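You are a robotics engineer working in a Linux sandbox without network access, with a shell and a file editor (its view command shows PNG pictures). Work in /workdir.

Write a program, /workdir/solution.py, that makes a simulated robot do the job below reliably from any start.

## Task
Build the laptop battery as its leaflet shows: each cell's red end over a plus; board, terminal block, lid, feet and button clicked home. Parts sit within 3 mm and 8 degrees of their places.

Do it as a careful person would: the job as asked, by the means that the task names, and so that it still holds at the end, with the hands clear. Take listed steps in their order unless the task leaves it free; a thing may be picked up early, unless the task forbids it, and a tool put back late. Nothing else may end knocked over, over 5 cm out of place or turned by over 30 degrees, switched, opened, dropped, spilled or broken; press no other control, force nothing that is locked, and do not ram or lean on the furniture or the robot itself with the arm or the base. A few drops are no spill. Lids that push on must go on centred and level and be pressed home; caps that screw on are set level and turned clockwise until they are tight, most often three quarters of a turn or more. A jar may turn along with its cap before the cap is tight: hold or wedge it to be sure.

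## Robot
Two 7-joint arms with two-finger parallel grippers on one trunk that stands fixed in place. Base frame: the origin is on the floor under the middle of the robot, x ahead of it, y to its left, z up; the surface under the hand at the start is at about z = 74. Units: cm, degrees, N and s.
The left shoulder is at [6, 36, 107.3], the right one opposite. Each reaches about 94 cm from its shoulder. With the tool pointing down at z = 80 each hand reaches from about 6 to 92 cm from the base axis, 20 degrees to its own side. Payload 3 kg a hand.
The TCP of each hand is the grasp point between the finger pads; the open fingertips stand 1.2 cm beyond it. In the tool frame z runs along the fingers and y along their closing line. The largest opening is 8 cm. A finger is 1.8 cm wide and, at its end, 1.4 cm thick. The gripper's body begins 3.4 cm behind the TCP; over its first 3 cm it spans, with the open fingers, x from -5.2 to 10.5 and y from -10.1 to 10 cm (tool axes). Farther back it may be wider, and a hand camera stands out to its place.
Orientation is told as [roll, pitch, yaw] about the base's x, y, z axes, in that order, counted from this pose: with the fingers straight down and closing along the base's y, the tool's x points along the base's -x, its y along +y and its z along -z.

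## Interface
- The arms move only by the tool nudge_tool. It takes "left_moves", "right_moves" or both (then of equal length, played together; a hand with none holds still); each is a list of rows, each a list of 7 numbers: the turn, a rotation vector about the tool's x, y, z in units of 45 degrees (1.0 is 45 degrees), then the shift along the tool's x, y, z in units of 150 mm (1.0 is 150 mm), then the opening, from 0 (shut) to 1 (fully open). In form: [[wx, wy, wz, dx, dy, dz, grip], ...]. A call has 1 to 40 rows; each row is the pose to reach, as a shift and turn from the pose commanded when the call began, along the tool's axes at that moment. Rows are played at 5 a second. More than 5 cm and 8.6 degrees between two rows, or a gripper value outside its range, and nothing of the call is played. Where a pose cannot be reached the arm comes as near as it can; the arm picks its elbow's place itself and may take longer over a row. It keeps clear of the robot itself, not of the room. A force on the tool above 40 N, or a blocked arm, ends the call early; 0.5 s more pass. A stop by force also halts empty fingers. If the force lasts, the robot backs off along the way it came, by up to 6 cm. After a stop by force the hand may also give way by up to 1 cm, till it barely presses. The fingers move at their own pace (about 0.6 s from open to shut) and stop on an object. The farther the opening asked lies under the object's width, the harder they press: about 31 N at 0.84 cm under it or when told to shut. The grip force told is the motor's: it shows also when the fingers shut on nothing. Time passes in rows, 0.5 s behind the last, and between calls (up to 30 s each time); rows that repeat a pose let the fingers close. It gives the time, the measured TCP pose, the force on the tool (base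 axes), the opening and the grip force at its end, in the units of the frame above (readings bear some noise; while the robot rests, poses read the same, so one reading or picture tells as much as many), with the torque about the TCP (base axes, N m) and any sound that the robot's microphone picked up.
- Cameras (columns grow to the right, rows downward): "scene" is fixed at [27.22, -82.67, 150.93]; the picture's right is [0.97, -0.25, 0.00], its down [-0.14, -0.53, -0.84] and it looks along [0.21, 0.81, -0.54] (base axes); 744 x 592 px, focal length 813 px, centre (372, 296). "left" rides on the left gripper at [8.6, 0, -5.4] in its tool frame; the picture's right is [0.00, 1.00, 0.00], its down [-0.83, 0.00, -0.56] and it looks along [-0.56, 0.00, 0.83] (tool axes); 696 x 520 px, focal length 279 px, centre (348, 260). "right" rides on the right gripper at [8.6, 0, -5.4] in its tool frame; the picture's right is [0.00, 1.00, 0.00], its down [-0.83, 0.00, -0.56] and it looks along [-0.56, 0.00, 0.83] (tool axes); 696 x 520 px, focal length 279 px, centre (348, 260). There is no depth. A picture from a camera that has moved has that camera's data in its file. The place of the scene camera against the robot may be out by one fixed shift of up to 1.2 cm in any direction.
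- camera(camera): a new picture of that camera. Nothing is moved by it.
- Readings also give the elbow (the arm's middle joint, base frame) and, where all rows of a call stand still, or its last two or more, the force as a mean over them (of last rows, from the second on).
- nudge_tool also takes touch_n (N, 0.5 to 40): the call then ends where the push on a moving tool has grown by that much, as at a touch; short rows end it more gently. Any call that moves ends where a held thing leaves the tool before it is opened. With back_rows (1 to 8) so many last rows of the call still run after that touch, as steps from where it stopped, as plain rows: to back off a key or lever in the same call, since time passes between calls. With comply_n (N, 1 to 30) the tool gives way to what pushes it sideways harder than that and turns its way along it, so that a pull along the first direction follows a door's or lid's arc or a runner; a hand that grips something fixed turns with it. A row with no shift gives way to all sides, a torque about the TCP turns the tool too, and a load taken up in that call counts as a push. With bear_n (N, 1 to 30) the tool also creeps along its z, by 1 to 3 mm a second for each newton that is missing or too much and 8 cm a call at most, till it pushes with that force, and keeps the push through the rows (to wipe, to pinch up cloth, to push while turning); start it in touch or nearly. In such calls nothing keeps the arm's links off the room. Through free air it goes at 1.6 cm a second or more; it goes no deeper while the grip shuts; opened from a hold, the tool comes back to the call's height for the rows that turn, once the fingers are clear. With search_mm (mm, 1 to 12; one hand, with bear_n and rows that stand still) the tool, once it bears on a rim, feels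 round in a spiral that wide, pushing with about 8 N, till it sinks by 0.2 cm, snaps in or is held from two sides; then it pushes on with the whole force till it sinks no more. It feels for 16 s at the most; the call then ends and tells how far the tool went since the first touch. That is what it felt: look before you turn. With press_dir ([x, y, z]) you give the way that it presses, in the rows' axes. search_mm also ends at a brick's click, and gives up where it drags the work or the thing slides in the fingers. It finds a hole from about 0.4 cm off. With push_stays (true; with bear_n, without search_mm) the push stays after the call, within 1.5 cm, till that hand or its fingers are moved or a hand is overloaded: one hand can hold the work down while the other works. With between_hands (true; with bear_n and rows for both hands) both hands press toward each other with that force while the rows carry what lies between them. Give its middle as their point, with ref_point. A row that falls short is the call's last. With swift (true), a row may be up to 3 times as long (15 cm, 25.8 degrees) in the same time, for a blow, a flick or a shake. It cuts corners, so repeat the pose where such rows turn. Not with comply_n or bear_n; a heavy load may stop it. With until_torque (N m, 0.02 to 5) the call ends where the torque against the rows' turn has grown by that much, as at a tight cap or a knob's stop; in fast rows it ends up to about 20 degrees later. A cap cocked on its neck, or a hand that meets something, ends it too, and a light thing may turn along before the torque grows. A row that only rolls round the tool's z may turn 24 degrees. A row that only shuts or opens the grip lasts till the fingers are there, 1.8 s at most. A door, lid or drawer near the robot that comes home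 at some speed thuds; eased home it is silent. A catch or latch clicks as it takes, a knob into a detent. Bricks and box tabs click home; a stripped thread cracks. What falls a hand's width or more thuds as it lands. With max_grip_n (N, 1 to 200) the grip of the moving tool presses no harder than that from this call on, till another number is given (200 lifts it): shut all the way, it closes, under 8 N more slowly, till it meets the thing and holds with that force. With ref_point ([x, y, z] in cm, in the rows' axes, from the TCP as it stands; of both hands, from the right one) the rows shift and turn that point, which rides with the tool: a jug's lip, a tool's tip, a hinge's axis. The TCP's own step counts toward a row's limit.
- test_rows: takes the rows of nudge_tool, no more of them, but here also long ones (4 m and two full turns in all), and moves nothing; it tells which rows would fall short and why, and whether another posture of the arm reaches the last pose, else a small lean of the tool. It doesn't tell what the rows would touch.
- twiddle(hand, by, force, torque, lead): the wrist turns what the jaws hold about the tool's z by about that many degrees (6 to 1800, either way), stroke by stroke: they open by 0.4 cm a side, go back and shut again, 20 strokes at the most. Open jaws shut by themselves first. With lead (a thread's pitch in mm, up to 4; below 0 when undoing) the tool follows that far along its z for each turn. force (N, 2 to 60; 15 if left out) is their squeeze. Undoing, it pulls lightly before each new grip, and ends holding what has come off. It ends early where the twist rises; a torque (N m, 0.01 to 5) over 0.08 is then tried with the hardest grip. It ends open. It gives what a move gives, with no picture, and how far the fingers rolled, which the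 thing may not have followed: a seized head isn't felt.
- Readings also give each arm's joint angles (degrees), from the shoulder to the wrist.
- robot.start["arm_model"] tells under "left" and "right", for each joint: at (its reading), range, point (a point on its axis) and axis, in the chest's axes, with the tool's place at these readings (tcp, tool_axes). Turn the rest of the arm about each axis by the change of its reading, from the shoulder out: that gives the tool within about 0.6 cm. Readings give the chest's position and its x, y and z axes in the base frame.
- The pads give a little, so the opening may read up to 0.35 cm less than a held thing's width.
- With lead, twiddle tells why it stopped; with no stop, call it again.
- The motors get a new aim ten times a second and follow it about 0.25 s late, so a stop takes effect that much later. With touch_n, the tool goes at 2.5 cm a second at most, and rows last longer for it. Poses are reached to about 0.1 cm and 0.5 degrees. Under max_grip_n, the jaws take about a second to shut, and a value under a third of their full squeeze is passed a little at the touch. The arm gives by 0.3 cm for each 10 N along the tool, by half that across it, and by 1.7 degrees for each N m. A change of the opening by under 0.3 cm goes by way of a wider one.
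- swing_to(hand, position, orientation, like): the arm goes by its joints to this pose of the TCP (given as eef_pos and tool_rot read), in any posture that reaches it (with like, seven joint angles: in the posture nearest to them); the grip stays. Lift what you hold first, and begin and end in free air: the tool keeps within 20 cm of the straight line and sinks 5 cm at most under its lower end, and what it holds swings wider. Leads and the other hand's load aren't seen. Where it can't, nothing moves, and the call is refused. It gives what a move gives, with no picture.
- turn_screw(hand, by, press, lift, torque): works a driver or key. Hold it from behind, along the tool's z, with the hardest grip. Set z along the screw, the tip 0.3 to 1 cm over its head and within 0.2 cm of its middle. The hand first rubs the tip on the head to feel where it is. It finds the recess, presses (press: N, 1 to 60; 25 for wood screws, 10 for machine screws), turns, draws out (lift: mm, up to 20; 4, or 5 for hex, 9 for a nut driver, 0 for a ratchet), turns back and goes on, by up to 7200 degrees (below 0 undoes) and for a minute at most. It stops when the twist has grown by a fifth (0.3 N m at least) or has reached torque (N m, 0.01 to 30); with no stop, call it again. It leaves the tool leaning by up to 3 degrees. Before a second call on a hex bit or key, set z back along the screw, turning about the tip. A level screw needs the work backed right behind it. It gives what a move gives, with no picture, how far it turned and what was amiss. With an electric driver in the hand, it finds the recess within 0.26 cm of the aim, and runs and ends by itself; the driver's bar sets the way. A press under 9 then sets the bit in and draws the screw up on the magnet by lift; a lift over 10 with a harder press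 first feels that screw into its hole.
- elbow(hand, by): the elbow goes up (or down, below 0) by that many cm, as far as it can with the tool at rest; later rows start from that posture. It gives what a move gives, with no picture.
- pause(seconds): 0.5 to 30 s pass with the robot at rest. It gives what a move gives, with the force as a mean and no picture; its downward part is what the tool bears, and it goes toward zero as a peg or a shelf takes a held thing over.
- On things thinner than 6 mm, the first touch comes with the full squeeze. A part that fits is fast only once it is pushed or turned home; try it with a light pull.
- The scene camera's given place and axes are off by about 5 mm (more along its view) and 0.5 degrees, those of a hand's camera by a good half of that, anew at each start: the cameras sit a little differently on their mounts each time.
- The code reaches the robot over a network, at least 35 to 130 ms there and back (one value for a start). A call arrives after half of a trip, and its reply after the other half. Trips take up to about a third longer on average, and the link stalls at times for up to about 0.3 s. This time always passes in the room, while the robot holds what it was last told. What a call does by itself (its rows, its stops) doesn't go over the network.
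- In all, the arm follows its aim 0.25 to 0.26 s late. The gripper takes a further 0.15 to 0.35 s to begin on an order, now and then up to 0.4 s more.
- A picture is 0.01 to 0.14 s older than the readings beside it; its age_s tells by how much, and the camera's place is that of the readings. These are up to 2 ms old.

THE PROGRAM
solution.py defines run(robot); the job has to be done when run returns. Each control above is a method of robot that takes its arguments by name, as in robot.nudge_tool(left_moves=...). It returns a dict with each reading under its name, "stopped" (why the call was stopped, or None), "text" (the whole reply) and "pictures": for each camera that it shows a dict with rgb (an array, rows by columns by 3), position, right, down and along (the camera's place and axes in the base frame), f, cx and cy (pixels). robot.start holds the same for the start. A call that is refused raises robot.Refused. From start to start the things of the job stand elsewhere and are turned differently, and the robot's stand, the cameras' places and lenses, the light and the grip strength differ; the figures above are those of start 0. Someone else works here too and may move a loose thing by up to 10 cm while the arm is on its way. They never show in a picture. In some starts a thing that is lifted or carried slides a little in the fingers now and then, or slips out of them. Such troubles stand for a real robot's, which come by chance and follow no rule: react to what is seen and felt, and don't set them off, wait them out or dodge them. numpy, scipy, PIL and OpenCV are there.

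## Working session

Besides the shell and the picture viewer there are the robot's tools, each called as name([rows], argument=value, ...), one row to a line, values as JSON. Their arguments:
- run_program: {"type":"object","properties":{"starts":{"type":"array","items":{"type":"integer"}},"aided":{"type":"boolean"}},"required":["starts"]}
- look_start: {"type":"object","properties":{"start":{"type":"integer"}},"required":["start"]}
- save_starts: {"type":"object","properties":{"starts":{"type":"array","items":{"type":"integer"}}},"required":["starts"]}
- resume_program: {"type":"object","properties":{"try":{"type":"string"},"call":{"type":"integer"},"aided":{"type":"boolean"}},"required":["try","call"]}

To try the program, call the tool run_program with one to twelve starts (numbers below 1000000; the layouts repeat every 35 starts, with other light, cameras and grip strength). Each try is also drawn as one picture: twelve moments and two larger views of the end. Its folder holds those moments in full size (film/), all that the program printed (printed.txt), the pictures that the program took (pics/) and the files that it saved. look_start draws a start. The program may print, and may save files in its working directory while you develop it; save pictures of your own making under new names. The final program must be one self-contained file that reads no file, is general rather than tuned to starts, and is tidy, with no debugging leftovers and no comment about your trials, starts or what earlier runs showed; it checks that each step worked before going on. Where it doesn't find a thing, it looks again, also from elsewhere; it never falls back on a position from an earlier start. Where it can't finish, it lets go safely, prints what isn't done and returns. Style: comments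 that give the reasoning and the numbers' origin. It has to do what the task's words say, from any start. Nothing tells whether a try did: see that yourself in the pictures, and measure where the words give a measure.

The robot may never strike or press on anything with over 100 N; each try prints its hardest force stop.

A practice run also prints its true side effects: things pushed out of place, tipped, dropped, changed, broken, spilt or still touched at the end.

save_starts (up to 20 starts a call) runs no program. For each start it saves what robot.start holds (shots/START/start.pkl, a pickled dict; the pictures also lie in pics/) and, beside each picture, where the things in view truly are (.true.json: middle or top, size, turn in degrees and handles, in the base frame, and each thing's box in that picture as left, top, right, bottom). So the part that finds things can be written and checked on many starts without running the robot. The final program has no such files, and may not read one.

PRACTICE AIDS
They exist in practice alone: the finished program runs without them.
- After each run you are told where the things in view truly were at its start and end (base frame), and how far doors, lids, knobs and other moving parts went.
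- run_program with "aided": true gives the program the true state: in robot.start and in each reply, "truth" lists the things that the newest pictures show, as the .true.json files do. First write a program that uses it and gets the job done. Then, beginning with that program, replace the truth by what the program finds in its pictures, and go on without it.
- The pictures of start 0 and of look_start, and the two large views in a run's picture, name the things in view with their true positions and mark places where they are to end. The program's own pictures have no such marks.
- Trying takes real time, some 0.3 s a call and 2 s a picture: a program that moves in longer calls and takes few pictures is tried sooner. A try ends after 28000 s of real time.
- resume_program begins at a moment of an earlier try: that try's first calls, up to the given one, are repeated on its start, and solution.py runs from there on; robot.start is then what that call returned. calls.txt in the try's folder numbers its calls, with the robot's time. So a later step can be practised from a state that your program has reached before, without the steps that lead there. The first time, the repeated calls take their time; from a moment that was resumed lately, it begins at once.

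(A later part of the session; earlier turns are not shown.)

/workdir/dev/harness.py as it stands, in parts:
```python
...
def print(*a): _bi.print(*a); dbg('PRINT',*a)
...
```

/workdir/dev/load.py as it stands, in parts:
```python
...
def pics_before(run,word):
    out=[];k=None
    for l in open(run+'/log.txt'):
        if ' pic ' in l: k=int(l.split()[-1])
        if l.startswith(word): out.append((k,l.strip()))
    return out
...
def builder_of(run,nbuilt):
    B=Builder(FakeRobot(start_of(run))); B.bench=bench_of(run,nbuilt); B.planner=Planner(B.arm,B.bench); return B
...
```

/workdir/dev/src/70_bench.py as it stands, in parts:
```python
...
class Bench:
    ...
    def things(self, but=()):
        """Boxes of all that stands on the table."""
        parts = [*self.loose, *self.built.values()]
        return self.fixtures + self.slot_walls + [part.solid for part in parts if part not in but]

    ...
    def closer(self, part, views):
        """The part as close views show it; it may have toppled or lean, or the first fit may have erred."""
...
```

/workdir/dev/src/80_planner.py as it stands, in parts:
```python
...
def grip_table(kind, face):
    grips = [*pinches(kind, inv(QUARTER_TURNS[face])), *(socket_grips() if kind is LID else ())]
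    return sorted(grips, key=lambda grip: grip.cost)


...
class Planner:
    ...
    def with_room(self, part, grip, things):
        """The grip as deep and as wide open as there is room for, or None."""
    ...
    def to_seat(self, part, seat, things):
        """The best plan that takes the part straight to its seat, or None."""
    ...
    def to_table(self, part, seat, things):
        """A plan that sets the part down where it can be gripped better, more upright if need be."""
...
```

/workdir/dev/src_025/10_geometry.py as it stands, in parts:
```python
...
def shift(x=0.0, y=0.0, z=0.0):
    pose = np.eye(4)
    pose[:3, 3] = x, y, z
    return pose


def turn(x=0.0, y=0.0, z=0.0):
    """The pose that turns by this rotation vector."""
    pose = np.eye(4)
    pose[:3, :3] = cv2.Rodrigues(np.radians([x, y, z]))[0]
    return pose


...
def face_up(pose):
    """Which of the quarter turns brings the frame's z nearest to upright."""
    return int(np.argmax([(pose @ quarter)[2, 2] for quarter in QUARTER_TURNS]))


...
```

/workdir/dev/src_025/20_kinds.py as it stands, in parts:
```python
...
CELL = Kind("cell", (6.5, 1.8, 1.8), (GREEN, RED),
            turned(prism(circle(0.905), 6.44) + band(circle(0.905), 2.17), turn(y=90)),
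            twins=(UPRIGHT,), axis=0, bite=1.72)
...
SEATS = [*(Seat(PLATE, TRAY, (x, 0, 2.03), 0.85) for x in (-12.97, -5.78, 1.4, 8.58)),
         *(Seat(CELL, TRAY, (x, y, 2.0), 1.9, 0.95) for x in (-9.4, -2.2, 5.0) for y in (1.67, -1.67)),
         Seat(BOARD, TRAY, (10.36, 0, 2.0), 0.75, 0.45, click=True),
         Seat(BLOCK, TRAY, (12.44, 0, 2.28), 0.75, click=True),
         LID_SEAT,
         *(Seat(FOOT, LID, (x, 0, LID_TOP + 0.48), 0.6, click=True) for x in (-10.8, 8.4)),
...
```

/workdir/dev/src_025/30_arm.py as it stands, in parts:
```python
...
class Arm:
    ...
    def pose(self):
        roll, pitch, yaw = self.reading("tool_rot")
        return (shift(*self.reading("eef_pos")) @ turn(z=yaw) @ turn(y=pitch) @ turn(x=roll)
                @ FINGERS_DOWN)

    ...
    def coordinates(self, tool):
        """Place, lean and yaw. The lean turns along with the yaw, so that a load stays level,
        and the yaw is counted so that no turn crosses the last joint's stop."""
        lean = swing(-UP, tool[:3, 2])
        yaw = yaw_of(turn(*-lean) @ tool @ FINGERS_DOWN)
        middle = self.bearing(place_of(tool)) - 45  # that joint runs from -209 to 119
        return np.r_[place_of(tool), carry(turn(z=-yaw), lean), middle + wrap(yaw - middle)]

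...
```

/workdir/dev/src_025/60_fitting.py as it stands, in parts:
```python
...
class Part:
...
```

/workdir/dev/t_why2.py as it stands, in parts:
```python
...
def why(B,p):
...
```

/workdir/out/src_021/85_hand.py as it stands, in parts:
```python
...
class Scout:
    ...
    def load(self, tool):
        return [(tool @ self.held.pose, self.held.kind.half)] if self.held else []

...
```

run_program(starts=[186,152,153,154,155,156,157,158,159,160,161,162])

```text
start 186: the program ran to its end; ended at 795 s after 458 calls; force stops 0; side effects: none; picture: runs/027_start186/film.png
truly, at the start (base frame, cm): battery cell middle [56.3, 51.7, 74.9], turned 155.0 degrees; battery cell middle [55.9, 38.6, 74.9], turned 141.0 degrees; battery cell middle [77.7, 54.8, 74.9], turned 83.0 degrees; battery cell middle [82.2, 37.0, 74.9], turned -170.0 degrees; battery cell middle [88.8, 55.4, 74.9], turned -42.0 degrees; battery cell middle [66.2, 55.2, 74.9], turned -64.0 degrees; contact plate middle [67.9, 37.8, 74.9], turned -75.0 degrees; contact plate middle [55.7, 5.3, 74.9], turned -7.0 degrees; contact plate middle [63.5, 1.8, 74.9], turned 14.0 degrees; contact plate middle [71.8, -1.8, 74.9], turned -69.0 degrees; protection board middle [63.0, 15.6, 75.4], turned -88.0 degrees; terminal block middle [54.2, -1.3, 75.2], turned -4.0 degrees; battery lid middle [84.7, 18.9, 74.9], turned -85.0 degrees; battery foot middle [78.3, -1.5, 74.5], turned -96.0 degrees; battery foot middle [76.8, -5.6, 74.5], turned -169.0 degrees; release button middle [66.6, -2.8, 74.6], turned -95.0 degrees
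truly, at the end (base frame, cm): terminal block middle [73.7, 8.0, 76.3], turned -90.0 degrees; battery lid middle [73.7, 20.4, 76.9], turned -90.0 degrees; battery foot middle [73.7, 12.0, 77.8], turned -153.0 degrees; slotted stand middle [62.7, 23.6, 74.6], turned -88.0 degrees; battery shell middle [73.7, 20.4, 75.4], turned -90.0 degrees; cell rest middle [73.2, 45.0, 74.3], turned -90.0 degrees; battery leaflet middle [104.6, 17.6, 87.3], turned -79.0 degrees
The battery is built.

start 152: the program ran to its end; ended at 864 s after 520 calls; force stops 0; side effects: none; picture: runs/027_start152/film.png
truly, at the start (base frame, cm): battery cell middle [59.5, 54.7, 74.9], turned 38.0 degrees; battery cell middle [45.3, 38.6, 74.9], turned -14.0 degrees; battery cell middle [63.3, 38.5, 75.1], turned -32.0 degrees; battery cell middle [50.0, 53.4, 74.9], turned 35.0 degrees; battery cell middle [67.9, 56.2, 74.9], turned 163.0 degrees; battery cell middle [74.8, 50.5, 75.1], turned 82.0 degrees; contact plate middle [49.6, 3.1, 74.9], turned -132.0 degrees; contact plate middle [75.8, 27.9, 74.9], turned -68.0 degrees; contact plate middle [75.2, 41.0, 74.7], turned -29.0 degrees; contact plate middle [51.0, 8.9, 74.9], turned -134.0 degrees; protection board middle [51.8, 16.1, 75.4], turned -88.0 degrees; terminal block middle [43.2, 30.5, 75.2], turned 128.0 degrees; battery lid middle [74.4, 8.3, 74.9], turned 82.0 degrees; battery foot middle [50.9, -6.2, 74.5], turned -120.0 degrees; battery foot middle [57.8, 35.1, 74.5], turned 9.0 degrees; release button middle [60.0, -4.8, 74.6], turned -136.0 degrees
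truly, at the end (base frame, cm): battery cell middle [65.4, 15.6, 76.0], turned -90.0 degrees; battery cell middle [65.4, 29.9, 76.0], turned -90.0 degrees; battery cell middle [62.1, 29.9, 76.0], turned -90.0 degrees; battery cell middle [62.0, 22.6, 76.0], turned -90.0 degrees; battery cell middle [65.5, 22.7, 76.0], turned -90.0 degrees; battery cell middle [74.8, 50.5, 75.1], turned 82.0 degrees; contact plate middle [63.8, 26.4, 76.0], turned -89.0 degrees; contact plate middle [63.7, 33.6, 76.0], turned -90.0 degrees; contact plate middle [63.8, 11.9, 76.1], turned -90.0 degrees; contact plate middle [63.8, 19.2, 76.0], turned -89.0 degrees; protection board middle [51.8, 16.1, 75.4], turned -88.0 degrees; terminal block middle [43.2, 30.5, 75.2], turned 128.0 degrees; battery lid middle [74.4, 8.3, 74.9], turned 82.0 degrees; battery foot middle [50.9, -6.2, 74.5], turned -120.0 degrees; battery foot middle [57.8, 35.1, 74.5], turned 9.0 degrees; release button middle [60.0, -4.8, 74.6], turned -136.0 degrees
Looking again, as there is no way to grip a cell.
Looking again, as there is no way to grip a cell.
Looking again, as there is no way to grip a cell.
Looking again, as there is no way to grip a cell.
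Looking again, as there is no way to grip a cell.
Looking again, as there is no way to grip a cell.
Looking again, as there is no way to grip a cell.
Looking again, as there is no way to grip a cell.
Looking again, as there is no way to grip a cell.
Looking again, as there is no way to grip a cell.
Not built in: cell, board, terminal block, lid, foot, foot, button.

start 153: the program ran to its end; ended at 855 s after 510 calls; force stops 0; side effects: none; picture: runs/027_start153/film.png
truly, at the start (base frame, cm): battery cell middle [28.2, 28.3, 74.9], turned 36.0 degrees; battery cell middle [37.8, 51.0, 74.9], turned -28.0 degrees; battery cell middle [60.6, 39.3, 75.3], turned -19.0 degrees; battery cell middle [48.2, 34.1, 74.9], turned 1.0 degrees; battery cell middle [55.2, 49.2, 74.9], turned 35.0 degrees; battery cell middle [37.2, 32.5, 74.9], turned -21.0 degrees; contact plate middle [42.8, 13.2, 74.9], turned -159.0 degrees; contact plate middle [28.9, 16.6, 74.9], turned 26.0 degrees; contact plate middle [39.1, 0.7, 74.9], turned 144.0 degrees; contact plate middle [42.0, -7.8, 74.9], turned -3.0 degrees; protection board middle [36.2, 10.5, 75.4], turned -90.0 degrees; terminal block middle [56.7, -4.9, 75.2], turned -116.0 degrees; battery lid middle [63.3, 11.1, 74.9], turned -90.0 degrees; battery foot middle [55.5, 14.6, 74.5], turned -90.0 degrees; battery foot middle [46.3, -7.0, 74.5], turned -63.0 degrees; release button middle [31.1, 3.9, 74.6], turned -47.0 degrees
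truly, at the end (base frame, cm): terminal block middle [48.7, 3.1, 76.3], turned -90.0 degrees; battery lid middle [48.7, 15.5, 76.9], turned -90.0 degrees; battery foot middle [48.7, 7.1, 77.8], turned -105.0 degrees; battery foot middle [48.8, 26.3, 77.8], turned -63.0 degrees; release button middle [48.8, 21.7, 77.9], turned -90.0 degrees; battery shell middle [48.7, 15.5, 75.4], turned -90.0 degrees; slotted stand middle [36.2, 18.5, 74.6], turned -90.0 degrees; cell rest middle [48.2, 40.0, 74.3], turned -90.0 degrees; battery leaflet middle [79.2, 16.0, 87.3], turned -93.0 degrees; parts stand middle [46.2, -76.0, 74.7], turned -90.0 degrees
Looking again, as the cell is no longer where it was.
The battery is built.

start 154: the program ran to its end; ended at 776 s after 451 calls; force stops 0; side effects: none; picture: runs/027_start154/film.png
truly, at the start (base frame, cm): battery cell middle [57.8, 37.7, 74.9], turned 166.0 degrees; battery cell middle [74.1, 50.1, 75.2], turned -105.0 degrees; battery cell middle [43.8, 43.3, 74.9], turned 46.0 degrees; battery cell middle [65.2, 39.2, 75.5], turned -112.0 degrees; battery cell middle [51.7, 50.3, 75.2], turned 127.0 degrees; battery cell middle [57.9, 53.8, 74.9], turned -108.0 degrees; contact plate middle [80.6, 43.1, 74.9], turned 85.0 degrees; contact plate middle [63.6, 0.3, 74.9], turned -43.0 degrees; contact plate middle [72.4, 5.2, 74.9], turned 18.0 degrees; contact plate middle [56.2, 2.0, 74.9], turned 17.0 degrees; protection board middle [51.5, 16.2, 75.4], turned -96.0 degrees; terminal block middle [43.3, 15.8, 75.2], turned 110.0 degrees; battery lid middle [76.9, 24.6, 74.9], turned 99.0 degrees; battery foot middle [44.2, 1.5, 74.5], turned 151.0 degrees; battery foot middle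 [43.9, 7.0, 74.5], turned -52.0 degrees; release button middle [43.1, 23.2, 74.6], turned -173.0 degrees
truly, at the end (base frame, cm): terminal block middle [63.7, 8.1, 76.3], turned 90.0 degrees; battery lid middle [63.7, 20.5, 76.9], turned -90.0 degrees; battery foot middle [63.8, 12.1, 77.8], turned -37.0 degrees; battery shell middle [63.7, 20.5, 75.4], turned -90.0 degrees; slotted stand middle [52.3, 24.2, 74.6], turned -96.0 degrees; cell rest middle [63.2, 45.0, 74.3], turned -90.0 degrees; battery leaflet middle [95.6, 25.7, 87.3], turned -92.0 degrees
Looking again, as the hand did not rise (stopped in row 5 (left hand): the held thing left the tool; the commanded pose is now the measured one).
The battery is built.

start 155: the program ran to its end; ended at 927 s after 527 calls; force stops 0; side effects: none; picture: runs/027_start155/film.png
truly, at the start (base frame, cm): battery cell middle [71.0, 60.2, 74.9], turned -50.0 degrees; battery cell middle [57.2, 50.0, 75.3], turned 90.0 degrees; battery cell middle [77.4, 45.6, 74.9], turned 85.0 degrees; battery cell middle [62.2, 50.9, 75.4], turned -123.0 degrees; battery cell middle [45.6, 59.7, 74.9], turned -158.0 degrees; battery cell middle [46.4, 41.2, 74.9], turned 87.0 degrees; contact plate middle [44.4, 52.0, 74.9], turned 65.0 degrees; contact plate middle [52.0, 41.4, 74.9], turned 122.0 degrees; contact plate middle [48.3, 7.1, 74.9], turned -152.0 degrees; contact plate middle [44.0, 14.1, 74.9], turned 128.0 degrees; protection board middle [52.7, 15.3, 75.4], turned -86.0 degrees; terminal block middle [51.8, -0.1, 75.2], turned -18.0 degrees; battery lid middle [74.3, 25.7, 74.9], turned -89.0 degrees; battery foot middle [54.4, 9.7, 74.5], turned 103.0 degrees; battery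 foot middle [63.3, 1.3, 74.5], turned -118.0 degrees; release button middle [56.2, 3.5, 74.6], turned -77.0 degrees
truly, at the end (base frame, cm): terminal block middle [63.7, 13.1, 76.3], turned -90.0 degrees; battery lid middle [63.7, 25.5, 76.9], turned -90.0 degrees; battery foot middle [63.8, 36.3, 77.8], turned 119.0 degrees; battery foot middle [63.7, 17.1, 77.8], turned -133.0 degrees; release button middle [63.8, 31.7, 77.9], turned -90.0 degrees; battery shell middle [63.7, 25.5, 75.4], turned -90.0 degrees; slotted stand middle [52.1, 23.3, 74.6], turned -86.0 degrees; cell rest middle [63.2, 50.0, 74.3], turned -90.0 degrees; battery leaflet middle [92.0, 32.2, 87.3], turned -96.0 degrees
Looking again, as the hand did not arrive (stopped in row 9 (left hand): the held thing left the tool; the commanded pose is now the measured one).
Looking again, as the hand did not rise (stopped in row 5 (left hand): the held thing left the tool; the commanded pose is now the measured one).
The battery is built.

start 156: the program ran to its end; ended at 739 s after 431 calls; force stops 0; side effects: none; picture: runs/027_start156/film.png
truly, at the start (base frame, cm): battery cell middle [63.9, 60.6, 74.9], turned 18.0 degrees; battery cell middle [40.0, 51.7, 74.9], turned -159.0 degrees; battery cell middle [40.5, 38.7, 74.9], turned 93.0 degrees; battery cell middle [65.5, 42.6, 74.9], turned 165.0 degrees; battery cell middle [54.3, 44.8, 75.2], turned -114.0 degrees; battery cell middle [43.4, 46.2, 75.2], turned -3.0 degrees; contact plate middle [46.1, 7.3, 74.9], turned -126.0 degrees; contact plate middle [60.5, -0.5, 74.9], turned -121.0 degrees; contact plate middle [41.5, 1.1, 74.9], turned 154.0 degrees; contact plate middle [40.2,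 19.2, 74.9], turned 125.0 degrees; protection board middle [47.6, 20.8, 75.4], turned -95.0 degrees; terminal block middle [59.5, 4.5, 75.2], turned 164.0 degrees; battery lid middle [69.8, 27.1, 74.9], turned -92.0 degrees; battery foot middle [70.4, 9.4, 74.5], turned 85.0 degrees; battery foot middle [80.1, 10.8, 74.5], turned 3.0 degrees; release button middle [46.1, 13.5, 74.6], turned -87.0 degrees
truly, at the end (base frame, cm): terminal block middle [58.7, 13.1, 76.3], turned 89.0 degrees; battery lid middle [58.7, 25.5, 76.9], turned -90.0 degrees; battery foot middle [58.8, 36.3, 77.8], turned 99.0 degrees; battery foot middle [58.6, 17.1, 77.8], turned -27.0 degrees; release button middle [58.8, 31.7, 77.9], turned -90.0 degrees; battery shell middle [58.7, 25.5, 75.4], turned -90.0 degrees; slotted stand middle [48.2, 28.8, 74.6], turned -95.0 degrees; cell rest middle [57.2, 49.7, 74.3], turned -89.0 degrees; battery leaflet middle [85.0, 36.3, 87.3], turned -88.0 degrees
Looking again, as the hand did not rise (stopped in row 6 (left hand): the held thing left the tool; the commanded pose is now the measured one).
The battery is built.

start 157: the program ran to its end; ended at 1026 s after 563 calls; force stops 0; side effects: none; picture: runs/027_start157/film.png
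truly, at the start (base frame, cm): battery cell middle [51.0, 71.8, 74.9], turned -169.0 degrees; battery cell middle [41.3, 53.8, 75.1], turned 132.0 degrees; battery cell middle [35.1, 60.5, 75.2], turned 6.0 degrees; battery cell middle [61.5, 70.0, 74.9], turned -53.0 degrees; battery cell middle [37.6, 67.9, 74.9], turned 11.0 degrees; battery cell middle [61.7, 57.8, 75.2], turned 35.0 degrees; contact plate middle [51.9, 54.8, 74.6], turned 90.0 degrees; contact plate middle [35.4, 17.5, 74.9], turned 160.0 degrees; contact plate middle [46.1, 13.0, 74.9], turned -57.0 degrees; contact plate middle [39.5, 12.5, 74.9], turned -151.0 degrees; protection board middle [39.0, 28.7, 75.4], turned -90.0 degrees; terminal block middle [30.1, 30.6, 75.2], turned 77.0 degrees; battery lid middle [59.5, 33.5, 74.9], turned 79.0 degrees; battery foot middle [44.0, 17.2, 74.5], turned 157.0 degrees; battery foot middle [53.3, 17.0, 74.5], turned -115.0 degrees; release button middle [31.9, 24.9, 74.6], turned 110.0 degrees
truly, at the end (base frame, cm): terminal block middle [48.7, 23.1, 76.3], turned 90.0 degrees; battery lid middle [48.7, 35.5, 76.9], turned -90.0 degrees; battery foot middle [48.7, 46.3, 77.8], turned 157.0 degrees; battery foot middle [48.8, 27.1, 77.8], turned -114.0 degrees; release button middle [48.7, 41.7, 77.9], turned 90.0 degrees; battery shell middle [48.7, 35.5, 75.4], turned -90.0 degrees; slotted stand middle [39.1, 36.7, 74.6], turned -90.0 degrees; battery leaflet middle [78.9, 31.7, 87.3], turned -94.0 degrees; cell rest middle [48.2, 60.0, 74.3], turned -90.0 degrees; charger middle [47.5, -77.0, 75.0], turned -85.0 degrees
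Looking again, as there is no free way.
Looking again, as there is no free way.
The battery is built.

start 158: the program ran to its end; ended at 1021 s after 585 calls; force stops 0; side effects: none; picture: runs/027_start158/film.png
truly, at the start (base frame, cm): battery cell middle [33.0, 28.0, 74.9], turned 83.0 degrees; battery cell middle [35.8, 52.3, 74.9], turned 70.0 degrees; battery cell middle [47.7, 27.5, 74.9], turned -101.0 degrees; battery cell middle [80.5, 46.2, 74.9], turned -64.0 degrees; battery cell middle [49.5, 37.2, 74.9], turned -154.0 degrees; battery cell middle [63.0, 31.8, 74.9], turned -96.0 degrees; contact plate middle [64.2, 55.7, 74.9], turned 44.0 degrees; contact plate middle [43.8, 11.3, 75.2], turned 27.0 degrees; contact plate middle [40.5, 40.8, 75.3], turned 120.0 degrees; contact plate middle [38.0, 5.9, 74.9], turned -74.0 degrees; protection board middle [41.2, 15.5, 75.4], turned -90.0 degrees; terminal block middle [46.1, -2.2, 75.2], turned 28.0 degrees; battery lid middle [65.7, 7.5, 74.9], turned 81.0 degrees; battery foot middle [65.4, 23.9, 74.5], turned -7.0 degrees; battery foot middle [71.4, 29.5, 74.5], turned -35.0 degrees; release button middle [40.9, -0.2, 74.6], turned -92.0 degrees
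truly, at the end (base frame, cm): terminal block middle [53.7, 8.1, 76.3], turned 90.0 degrees; battery lid middle [53.7, 20.5, 76.9], turned -90.0 degrees; battery foot middle [53.7, 12.1, 77.8], turned -19.0 degrees; battery shell middle [53.7, 20.5, 75.4], turned -90.0 degrees; slotted stand middle [41.2, 23.5, 74.6], turned -90.0 degrees; cell rest middle [53.2, 45.0, 74.3], turned -90.0 degrees; battery leaflet middle [84.7, 18.0, 87.3], turned -89.0 degrees
Looking again, as the hand did not arrive (stopped in row 17 (left hand): the held thing left the tool; the commanded pose is now the measured one).
The battery is built.

start 159: the program ran to its end; ended at 979 s after 550 calls; force stops 0; side effects: none; picture: runs/027_start159/film.png
truly, at the start (base frame, cm): battery cell middle [37.0, 50.7, 75.2], turned -177.0 degrees; battery cell middle [42.9, 18.8, 74.9], turned 98.0 degrees; battery cell middle [66.7, 47.4, 74.9], turned -108.0 degrees; battery cell middle [63.2, 60.4, 74.9], turned -38.0 degrees; battery cell middle [54.5, 56.1, 75.1], turned -136.0 degrees; battery cell middle [32.4, 58.5, 74.9], turned 101.0 degrees; contact plate middle [45.1, 59.8, 74.9], turned 18.0 degrees; contact plate middle [41.8, 7.2, 74.9], turned 180.0 degrees; contact plate middle [34.9, 34.2, 75.2], turned 30.0 degrees; contact plate middle [33.8, 42.0, 74.9], turned 22.0 degrees; protection board middle [34.8, 14.2, 75.4], turned -94.0 degrees; terminal block middle [54.6, 0.3, 75.2], turned 157.0 degrees; battery lid middle [60.1, 25.0, 74.9], turned -92.0 degrees; battery foot middle [60.0, 0.6, 74.5], turned 81.0 degrees; battery foot middle [54.1, 13.5, 74.5], turned 102.0 degrees; release button middle [30.2, 41.4, 74.6], turned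 87.0 degrees
truly, at the end (base frame, cm): terminal block middle [48.7, 13.1, 76.3], turned 90.0 degrees; battery lid middle [48.7, 25.5, 76.9], turned -90.0 degrees; battery foot middle [48.7, 36.3, 77.8], turned 95.0 degrees; battery foot middle [48.7, 17.1, 77.8], turned 132.0 degrees; release button middle [48.7, 31.7, 77.9], turned 90.0 degrees; battery shell middle [48.7, 25.5, 75.4], turned -90.0 degrees; slotted stand middle [35.4, 22.2, 74.6], turned -94.0 degrees; battery leaflet middle [75.5, 21.4, 87.3], turned -89.0 degrees; cell rest middle [49.7, 49.6, 74.3], turned -90.0 degrees; parts stand middle [46.2, -66.0, 74.7], turned -90.0 degrees
Looking again, as the hand did not rise (stopped in row 2 (left hand): the held thing left the tool; the commanded pose is now the measured one).
Looking again, as there is no free way.
Looking again, as there is no way to grip a cell.
Looking again, as there is no free way.
Looking again, as the foot is no longer where it was.
The battery is built.

start 160: the program ran to its end; ended at 910 s after 644 calls; force stops 0; side effects: none; picture: runs/027_start160/film.png
truly, at the start (base frame, cm): battery cell middle [38.4, 26.4, 74.9], turned 94.0 degrees; battery cell middle [58.3, 49.8, 74.9], turned -116.0 degrees; battery cell middle [61.5, 39.4, 75.3], turned -93.0 degrees; battery cell middle [42.2, 48.3, 74.9], turned 76.0 degrees; battery cell middle [41.9, 38.9, 74.9], turned 26.0 degrees; battery cell middle [71.4, 37.1, 75.3], turned -18.0 degrees; contact plate middle [48.5, 27.8, 75.2], turned 30.0 degrees; contact plate middle [42.3, 30.6, 74.9], turned -8.0 degrees; contact plate middle [59.9, -5.4, 74.9], turned -70.0 degrees; contact plate middle [77.5, 26.8, 74.9],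 turned 173.0 degrees; protection board middle [46.4, 7.9, 75.4], turned -91.0 degrees; terminal block middle [39.0, 0.3, 75.2], turned 5.0 degrees; battery lid middle [69.2, 12.9, 74.9], turned -94.0 degrees; battery foot middle [54.4, -4.9, 74.5], turned -9.0 degrees; battery foot middle [37.8, 13.0, 74.5], turned 33.0 degrees; release button middle [50.9, -10.3, 74.6], turned -162.0 degrees
truly, at the end (base frame, cm): battery cell middle [38.4, 26.4, 74.9], turned 94.0 degrees; battery cell middle [58.3, 49.8, 74.9], turned -116.0 degrees; battery cell middle [61.5, 39.4, 75.3], turned -93.0 degrees; battery cell middle [42.2, 48.3, 74.9], turned 76.0 degrees; battery cell middle [41.9, 38.9, 74.9], turned 26.0 degrees; battery cell middle [71.4, 37.1, 75.3], turned -18.0 degrees; contact plate middle [58.7, 28.5, 76.0], turned 90.0 degrees; contact plate middle [58.6, 21.3, 76.0], turned 90.0 degrees; contact plate middle [58.3, 5.1, 76.0], turned 89.0 degrees; contact plate middle [58.6, 14.1, 76.0], turned 90.0 degrees; protection board middle [46.4, 7.9, 75.4], turned -91.0 degrees; terminal block middle [39.0, 0.3, 75.2], turned 5.0 degrees; battery lid middle [69.2, 12.9, 74.9], turned -94.0 degrees; battery foot middle [54.4, -4.9, 74.5], turned -9.0 degrees; battery foot middle [37.8, 13.0, 74.5], turned 33.0 degrees; release button middle [50.9, -10.3, 74.6], turned -162.0 degrees
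Looking again, as the hand did not arrive (stopped in row 14 (left hand): the held thing left the tool; the commanded pose is now the measured one).
Not built in: contact plate, cell, cell, cell, cell, cell, cell, board, terminal block, lid, foot, foot, button.

start 161: the program ran to its end; ended at 1384 s after 790 calls; force stops 0; side effects: none; picture: runs/027_start161/film.png
truly, at the start (base frame, cm): battery cell middle [68.2, 33.0, 74.9], turned -15.0 degrees; battery cell middle [54.1, 18.9, 74.9], turned -105.0 degrees; battery cell middle [71.2, 40.0, 75.3], turned -90.0 degrees; battery cell middle [79.0, 36.5, 75.3], turned -95.0 degrees; battery cell middle [57.4, 46.9, 74.9], turned 41.0 degrees; battery cell middle [88.9, 42.1, 74.9], turned -92.0 degrees; contact plate middle [66.4, 24.9, 74.5], turned 155.0 degrees; contact plate middle [67.8, -3.7, 74.9], turned -31.0 degrees; contact plate middle [62.9, 4.9, 74.9], turned -74.0 degrees; contact plate middle [53.9, 36.3, 74.9], turned 25.0 degrees; protection board middle [61.2, 10.5, 75.4], turned -90.0 degrees; terminal block middle [58.6, -5.7, 75.2], turned 48.0 degrees; battery lid middle [87.4, 12.9, 74.9], turned 93.0 degrees; battery foot middle [60.7, -0.2, 74.5], turned 36.0 degrees; battery foot middle [56.7, 4.7, 74.5], turned 74.0 degrees; release button middle [72.7, -8.7, 74.6], turned 70.0 degrees
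truly, at the end (base frame, cm): terminal block middle [73.7, 3.1, 76.3], turned 90.0 degrees; battery lid middle [73.7, 15.5, 76.9], turned -90.0 degrees; battery foot middle [73.8, 7.1, 77.8], turned 51.0 degrees; battery foot middle [73.7, 26.3, 77.8], turned 74.0 degrees; slotted stand middle [61.0, 18.5, 74.6], turned -89.0 degrees; battery shell middle [73.7, 15.5, 75.4], turned -90.0 degrees; cell rest middle [73.2, 40.0, 74.3], turned -90.0 degrees
Looking again, as the hand did not arrive (stopped in row 8 (left hand): the held thing left the tool; the commanded pose is now the measured one).
Looking again, as the hand did not rise (stopped in row 4 (left hand): the held thing left the tool; the commanded pose is now the measured one).
Looking again, as the contact plate is no longer where it was.
Looking again, as the contact plate is not in the fingers.
Looking again, as the contact plate is not in the fingers.
Looking again, as the hand did not arrive (stopped in row 7 (left hand): the held thing left the tool; the commanded pose is now the measured one).
Looking again, as the lid is not in the fingers.
The battery is built.

start 162: the program ran to its end; ended at 899 s after 525 calls; force stops 0; side effects: none; picture: runs/027_start162/film.png
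truly, at the start (base frame, cm): battery cell middle [43.8, 42.6, 74.9], turned -156.0 degrees; battery cell middle [66.1, 53.5, 74.9], turned -51.0 degrees; battery cell middle [82.6, 44.0, 74.9], turned 77.0 degrees; battery cell middle [51.6, 37.0, 75.2], turned 48.0 degrees; battery cell middle [86.1, 54.2, 74.9], turned -51.0 degrees; battery cell middle [47.0, 52.3, 74.9], turned -126.0 degrees; contact plate middle [57.8, 17.6, 74.9], turned -168.0 degrees; contact plate middle [51.5, -1.9, 74.9], turned -131.0 degrees; contact plate middle [60.0, 44.0, 75.5], turned 58.0 degrees; contact plate middle [62.6, 0.0, 74.9], turned -112.0 degrees; protection board middle [50.4, 9.5, 75.4], turned -88.0 degrees; terminal block middle [48.9, -9.8, 75.2], turned 37.0 degrees; battery lid middle [78.0, 19.5, 74.9], turned -100.0 degrees; battery foot middle [43.4, 21.4, 74.5], turned -85.0 degrees; battery foot middle [50.3, 4.5, 74.5], turned -83.0 degrees; release button middle [46.0, 32.3, 74.6], turned -92.0 degrees
truly, at the end (base frame, cm): terminal block middle [63.7, 8.1, 76.3], turned 90.0 degrees; battery lid middle [63.7, 20.5, 76.9], turned -90.0 degrees; battery foot middle [63.7, 12.1, 77.8], turned -70.0 degrees; battery foot middle [63.7, 31.3, 77.8], turned -78.0 degrees; release button middle [63.7, 26.7, 77.9], turned -90.0 degrees; battery shell middle [63.7, 20.5, 75.4], turned -90.0 degrees; slotted stand middle [50.2, 17.5, 74.6], turned -88.0 degrees; cell rest middle [62.6, 42.6, 74.3], turned -90.0 degrees; battery leaflet middle [96.4, 14.5, 87.3], turned -95.0 degrees
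Looking again, as the hand did not arrive (stopped in row 12 (left hand): the held thing left the tool; the commanded pose is now the measured one).
Looking again, as the hand did not rise (stopped in row 5 (left hand): the held thing left the tool; the commanded pose is now the measured one).
Looking again, as the cell is no longer where it was.
Looking again, as the hand did not arrive (stopped in row 17 (left hand): the held thing left the tool; the commanded pose is now the measured one).
The battery is built.
```

```bash
cd /workdir && for s in 152 160; do echo == $s; grep -n "PLAN\|PRINT\|EXAMINED" runs/027_start$s/log.txt | cut -c1-150 | sed -n '/PRINT/,$p' | head -14; done; grep "PLAN cell" runs/02[035]_start{12,47,117}/log.txt 2>/dev/null | grep " 7[45]\.[0-9]* *[45][0-9]" | cut -c1-150
```

```text
== 152
450:PRINT Looking again, as there is no way to grip a cell.
466:EXAMINED cell [74.8  50.46 75.11] 0.78 [74.8  50.45 75.1 ] [0.01 0.07 1.  ] 0.76
467:PRINT Looking again, as there is no way to grip a cell.
482:EXAMINED cell [74.78 50.46 75.07] 0.78 [74.8  50.43 75.1 ] [0.01 0.07 1.  ] 0.76
483:PRINT Looking again, as there is no way to grip a cell.
498:EXAMINED cell [74.8  50.46 75.11] 0.79 [74.78 50.45 75.08] [0.01 0.07 1.  ] 0.76
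499:PRINT Looking again, as there is no way to grip a cell.
514:EXAMINED cell [74.79 50.47 75.14] 0.73 [74.79 50.43 75.09] [0.01 0.07 1.  ] 0.8
515:PRINT Looking again, as there is no way to grip a cell.
530:EXAMINED cell [74.78 50.44 75.14] 0.77 [74.8  50.45 75.14] [0.01 0.07 1.  ] 0.75
531:PRINT Looking again, as there is no way to grip a cell.
546:EXAMINED cell [74.79 50.47 75.05] 0.79 [74.82 50.44 75.11] [0.01 0.06 1.  ] 0.74
547:PRINT Looking again, as there is no way to grip a cell.
562:EXAMINED cell [74.81 50.43 75.07] 0.8 [74.81 50.44 75.1 ] [0.01 0.07 1.  ] 0.77
== 160
59:PRINT Looking again, as the hand did not arrive (stopped in row 14 (left hand): the held thing left the tool; the commanded pose is now the measure
78:EXAMINED contact plate [59.02  6.68 76.47] 0.21
126:EXAMINED contact plate [58.34  5.13 76.06] 0.47
135:EXAMINED contact plate [56.25  5.55 76.13] 0.31
144:EXAMINED contact plate [62.9   2.38 76.11] 0.25
153:EXAMINED contact plate [ 42.77 -25.09  75.09] 0.23
201:EXAMINED contact plate [58.32  5.14 76.15] 0.51
210:EXAMINED contact plate [62.65 38.8  75.33] 0.26
219:EXAMINED contact plate [58.53  6.96 75.98] 0.22
228:EXAMINED contact plate [56.01  5.44 76.1 ] 0.2
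229:PLAN contact plate True 0.25 [ 48.46  27.98  76.53  -3.39  -5.57   0.   -59.59] 0.48
257:PLAN contact plate True 0.29 [ 42.3   30.65  76.27  -0.04   0.01   0.   -97.53] 0.48
280:PLAN contact plate True 1.46 [77.42 26.77 76.2   0.03 -0.    0.   -7.5 ] 5.2
325:EXAMINED contact plate [58.39 21.22 77.6 ] 0.87
runs/025_start117/log.txt:PLAN cell True 4.07 [ 74.53  48.76  75.96  -0.01 -14.8    0.    81.8 ] 1.8
runs/025_start117/log.txt:PLAN cell True 3.55 [ 75.63  31.44  75.47   0.   -12.97   0.   -46.31] 1.8
runs/025_start117/log.txt:PLAN cell False 2.08 [ 50.01  53.29  75.59  -0.03  25.     0.   -54.63] 6.5
runs/025_start117/log.txt:PLAN cell True 3.88 [ 74.76  31.14  75.58   0.   -25.03   0.    65.25] 1.8
runs/025_start117/log.txt:PLAN cell False 2.75 [ 59.42  54.62  75.44  -0.01  -7.     0.   115.18] 6.5
runs/025_start117/log.txt:PLAN cell True 2.45 [ 75.    32.1   75.58   0.   -24.99   0.   -64.32] 1.8
```

```bash
cd /workdir && grep "PLAN\|EXAMINED" runs/027_start152/log.txt | head -24 | cut -c1-120; cat > /tmp/t.py <<'EOF'
exec(open('dev/t_why2.py').read())
run='runs/027_start152'
B=builder_of(run,9); b=B.bench; P=B.planner
k=[k for k,l in pics_before(run,'EXAMINED cell [74.8  50.46')][0]
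V=load(run,range(k-3,k+1))[1]
p=b.closer(Part(CELL,shift(74.8,50.46,75.1)@turn(z=82)@turn(y=4)),V); print(p.pose); b.loose=[p]
why(B,p)
th=b.things([p]); 
print('seat',P.to_seat(p,SEATS[9],th)); t=time.time(); pl=P.to_table(p,SEATS[9],th); print(pl and pl.cost,time.time()-t)
ws=[g for g in (P.with_room(p,g,th) for g in grip_table(CELL,face_up(p.pose))[:300]) if g][:10]
for g in ws: print(round(g.cost,1),g.width,B.arm.coordinates(p.pose@g.tool))
EOF
OMP_NUM_THREADS=1 python /tmp/t.py; python dev/pics.py 027:160:$(python - <<'EOF'
k=None;o=[]
for l in open('/workdir/runs/027_start160/log.txt'):
    if ' pic ' in l: k=int(l.split()[-1])
    if l.startswith('EXAMINED contact plate [58.34'): o=[k-3,k-2,k-1,k]
print(','.join(map(str,o)))
EOF
); cat dev/pics.py
```

```text
PLAN contact plate True 0.12 [75.77 27.92 76.17 -0.13 -0.05  0.   22.29] 0.48
PLAN contact plate True 0.25 [ 49.65   3.02  76.23  -0.05  -0.04   0.   -41.94] 0.48
PLAN contact plate True 0.25 [ 50.92   8.89  76.25   0.07  -0.02   0.   -44.31] 0.48
PLAN contact plate False 0.8 [75.41 40.97 75.78  7.78  7.14  0.   25.82] 1.86
EXAMINED contact plate [52.88  6.59 74.24] 0.0 [52.85  6.59 74.22] [-0.57 -0.82 -0.  ] 0.54
PLAN contact plate False 5.28 [ 52.37   5.89  75.55   0.01 -31.02   0.    55.14] 5.2
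EXAMINED contact plate [52.87  6.51 74.84] 0.0 [52.83  6.4  74.88] [0. 0. 1.] 0.56
PLAN contact plate True 0.26 [  52.84    6.4    76.2     0.01   -0.03    0.   -184.57] 0.48
PLAN cell True 0.42 [ 45.23  38.62  75.36  -0.    -0.04   0.   -14.49] 1.8
PLAN cell True 3.63 [ 61.87  39.39  75.99   0.    -3.49   0.   -32.63] 1.8
PLAN cell False 1.08 [ 67.92  56.14  75.54   0.01 -13.     0.    73.41] 6.5
EXAMINED cell [75.19 32.01 74.84] 0.0 [75.2  31.95 74.9 ] [ 0. -0.  1.] 0.76
PLAN cell True 2.27 [ 75.17  31.98  75.48  -0.    -6.96   0.   -46.96] 1.8
PLAN cell False 1.92 [ 49.97  53.35  75.5    0.01 -13.     0.   120.44] 6.5
EXAMINED cell [75.36 32.06 74.84] 0.0 [75.29 32.07 74.88] [-0.  0.  1.] 0.74
PLAN cell True 1.08 [ 75.27  32.1   75.46  -0.    -7.02   0.   -49.82] 1.8
PLAN cell False 3.08 [ 59.42  54.6   75.46  -0.04  -7.01   0.   113.3 ] 6.5
EXAMINED cell [75.36 32.09 74.88] 0.0 [75.2  32.17 74.87] [ 0. -0.  1.] 0.75
PLAN cell True 0.56 [ 75.2   32.17  75.35   0.     0.02   0.   -37.01] 1.8
EXAMINED cell [74.8  50.46 75.11] 0.78 [74.8  50.45 75.1 ] [0.01 0.07 1.  ] 0.76
EXAMINED cell [74.78 50.46 75.07] 0.78 [74.8  50.43 75.1 ] [0.01 0.07 1.  ] 0.76
EXAMINED cell [74.8  50.46 75.11] 0.79 [74.78 50.45 75.08] [0.01 0.07 1.  ] 0.76
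EXAMINED cell [74.79 50.47 75.14] 0.73 [74.79 50.43 75.09] [0.01 0.07 1.  ] 0.8
EXAMINED cell [74.78 50.44 75.14] 0.77 [74.8  50.45 75.14] [0.01 0.07 1.  ] 0.75
[[ 0.14 -0.99  0.01 74.8 ]
 [ 0.99  0.15  0.07 50.45]
 [-0.07 -0.    1.   75.1 ]
 [ 0.    0.    0.    1.  ]]
cell [-29.89  11.13   1.11] feasible 2673 2664 span bend twist wall leaflet low fingers
   [12.6  3.4  8.1  3.3  3.6 28.7  6.8] [0 0] [ -3. -10.   0.  32.] 1.8 15.9
   [13.   3.1  7.4  3.4  3.6 27.8  6. ] [0 0] [ -9. -10.   0.  38.] 1.8 14.7
   [13.   3.1  4.2  3.4  3.6 27.8  6. ] [0 0] [   9.   10.    0. -142.] 1.8 14.7
   [12.6  3.4  3.5  3.3  3.1 28.7  6.8] [0 2] [   3.   10.    0. -148.] 1.8 15.9
   [10.9  4.3  8.1  3.   3.1 28.8  6.9] [0 0] [-3. -4.  0. 32.] 1.8 15.4
seat None
None 0.9742355346679688
2.0 1.8 [74.74 50.49 75.73 -8.01  4.03  0.   81.93]
1.8 1.8 [74.73 50.5  75.68 -8.02  6.95  0.   81.16]
1.4 1.8 [74.72 50.46 75.68 -8.01 -2.93  0.   82.42]
2.8 1.8 [74.86 51.33 75.67 -8.01  4.03  0.   81.93]
2.0 1.8 [74.62 49.66 75.64 -8.01  4.03  0.   81.93]
1.9 1.8 [74.71 50.43 75.75 -8.04 -8.89  0.   82.84]
2.3 1.800000000000001 [ 74.7   50.39  75.75   8.07  12.91   0.   -97.44]
4.9 1.8 [ 74.65  50.47  75.97 -14.99  -2.78   0.    83.1 ]
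2.6 1.8 [74.61 49.67 75.68 -8.02  6.95  0.   81.16]
2.6 1.8 [74.84 51.3  75.62 -8.01 -2.93  0.   82.42]
exec(open('dev/load.py').read())
ims=[]
for a in sys.argv[1:]:
    r,s,ks=a.split(':'); tray,V=load(f'runs/{r}_start{s}',[int(k) for k in ks.split(',')])
    ims+=[(255*(v.raw/255.)**0.75).astype(np.uint8) for v in V]
cv2.imwrite('out/a.png',montage(ims,2))
```

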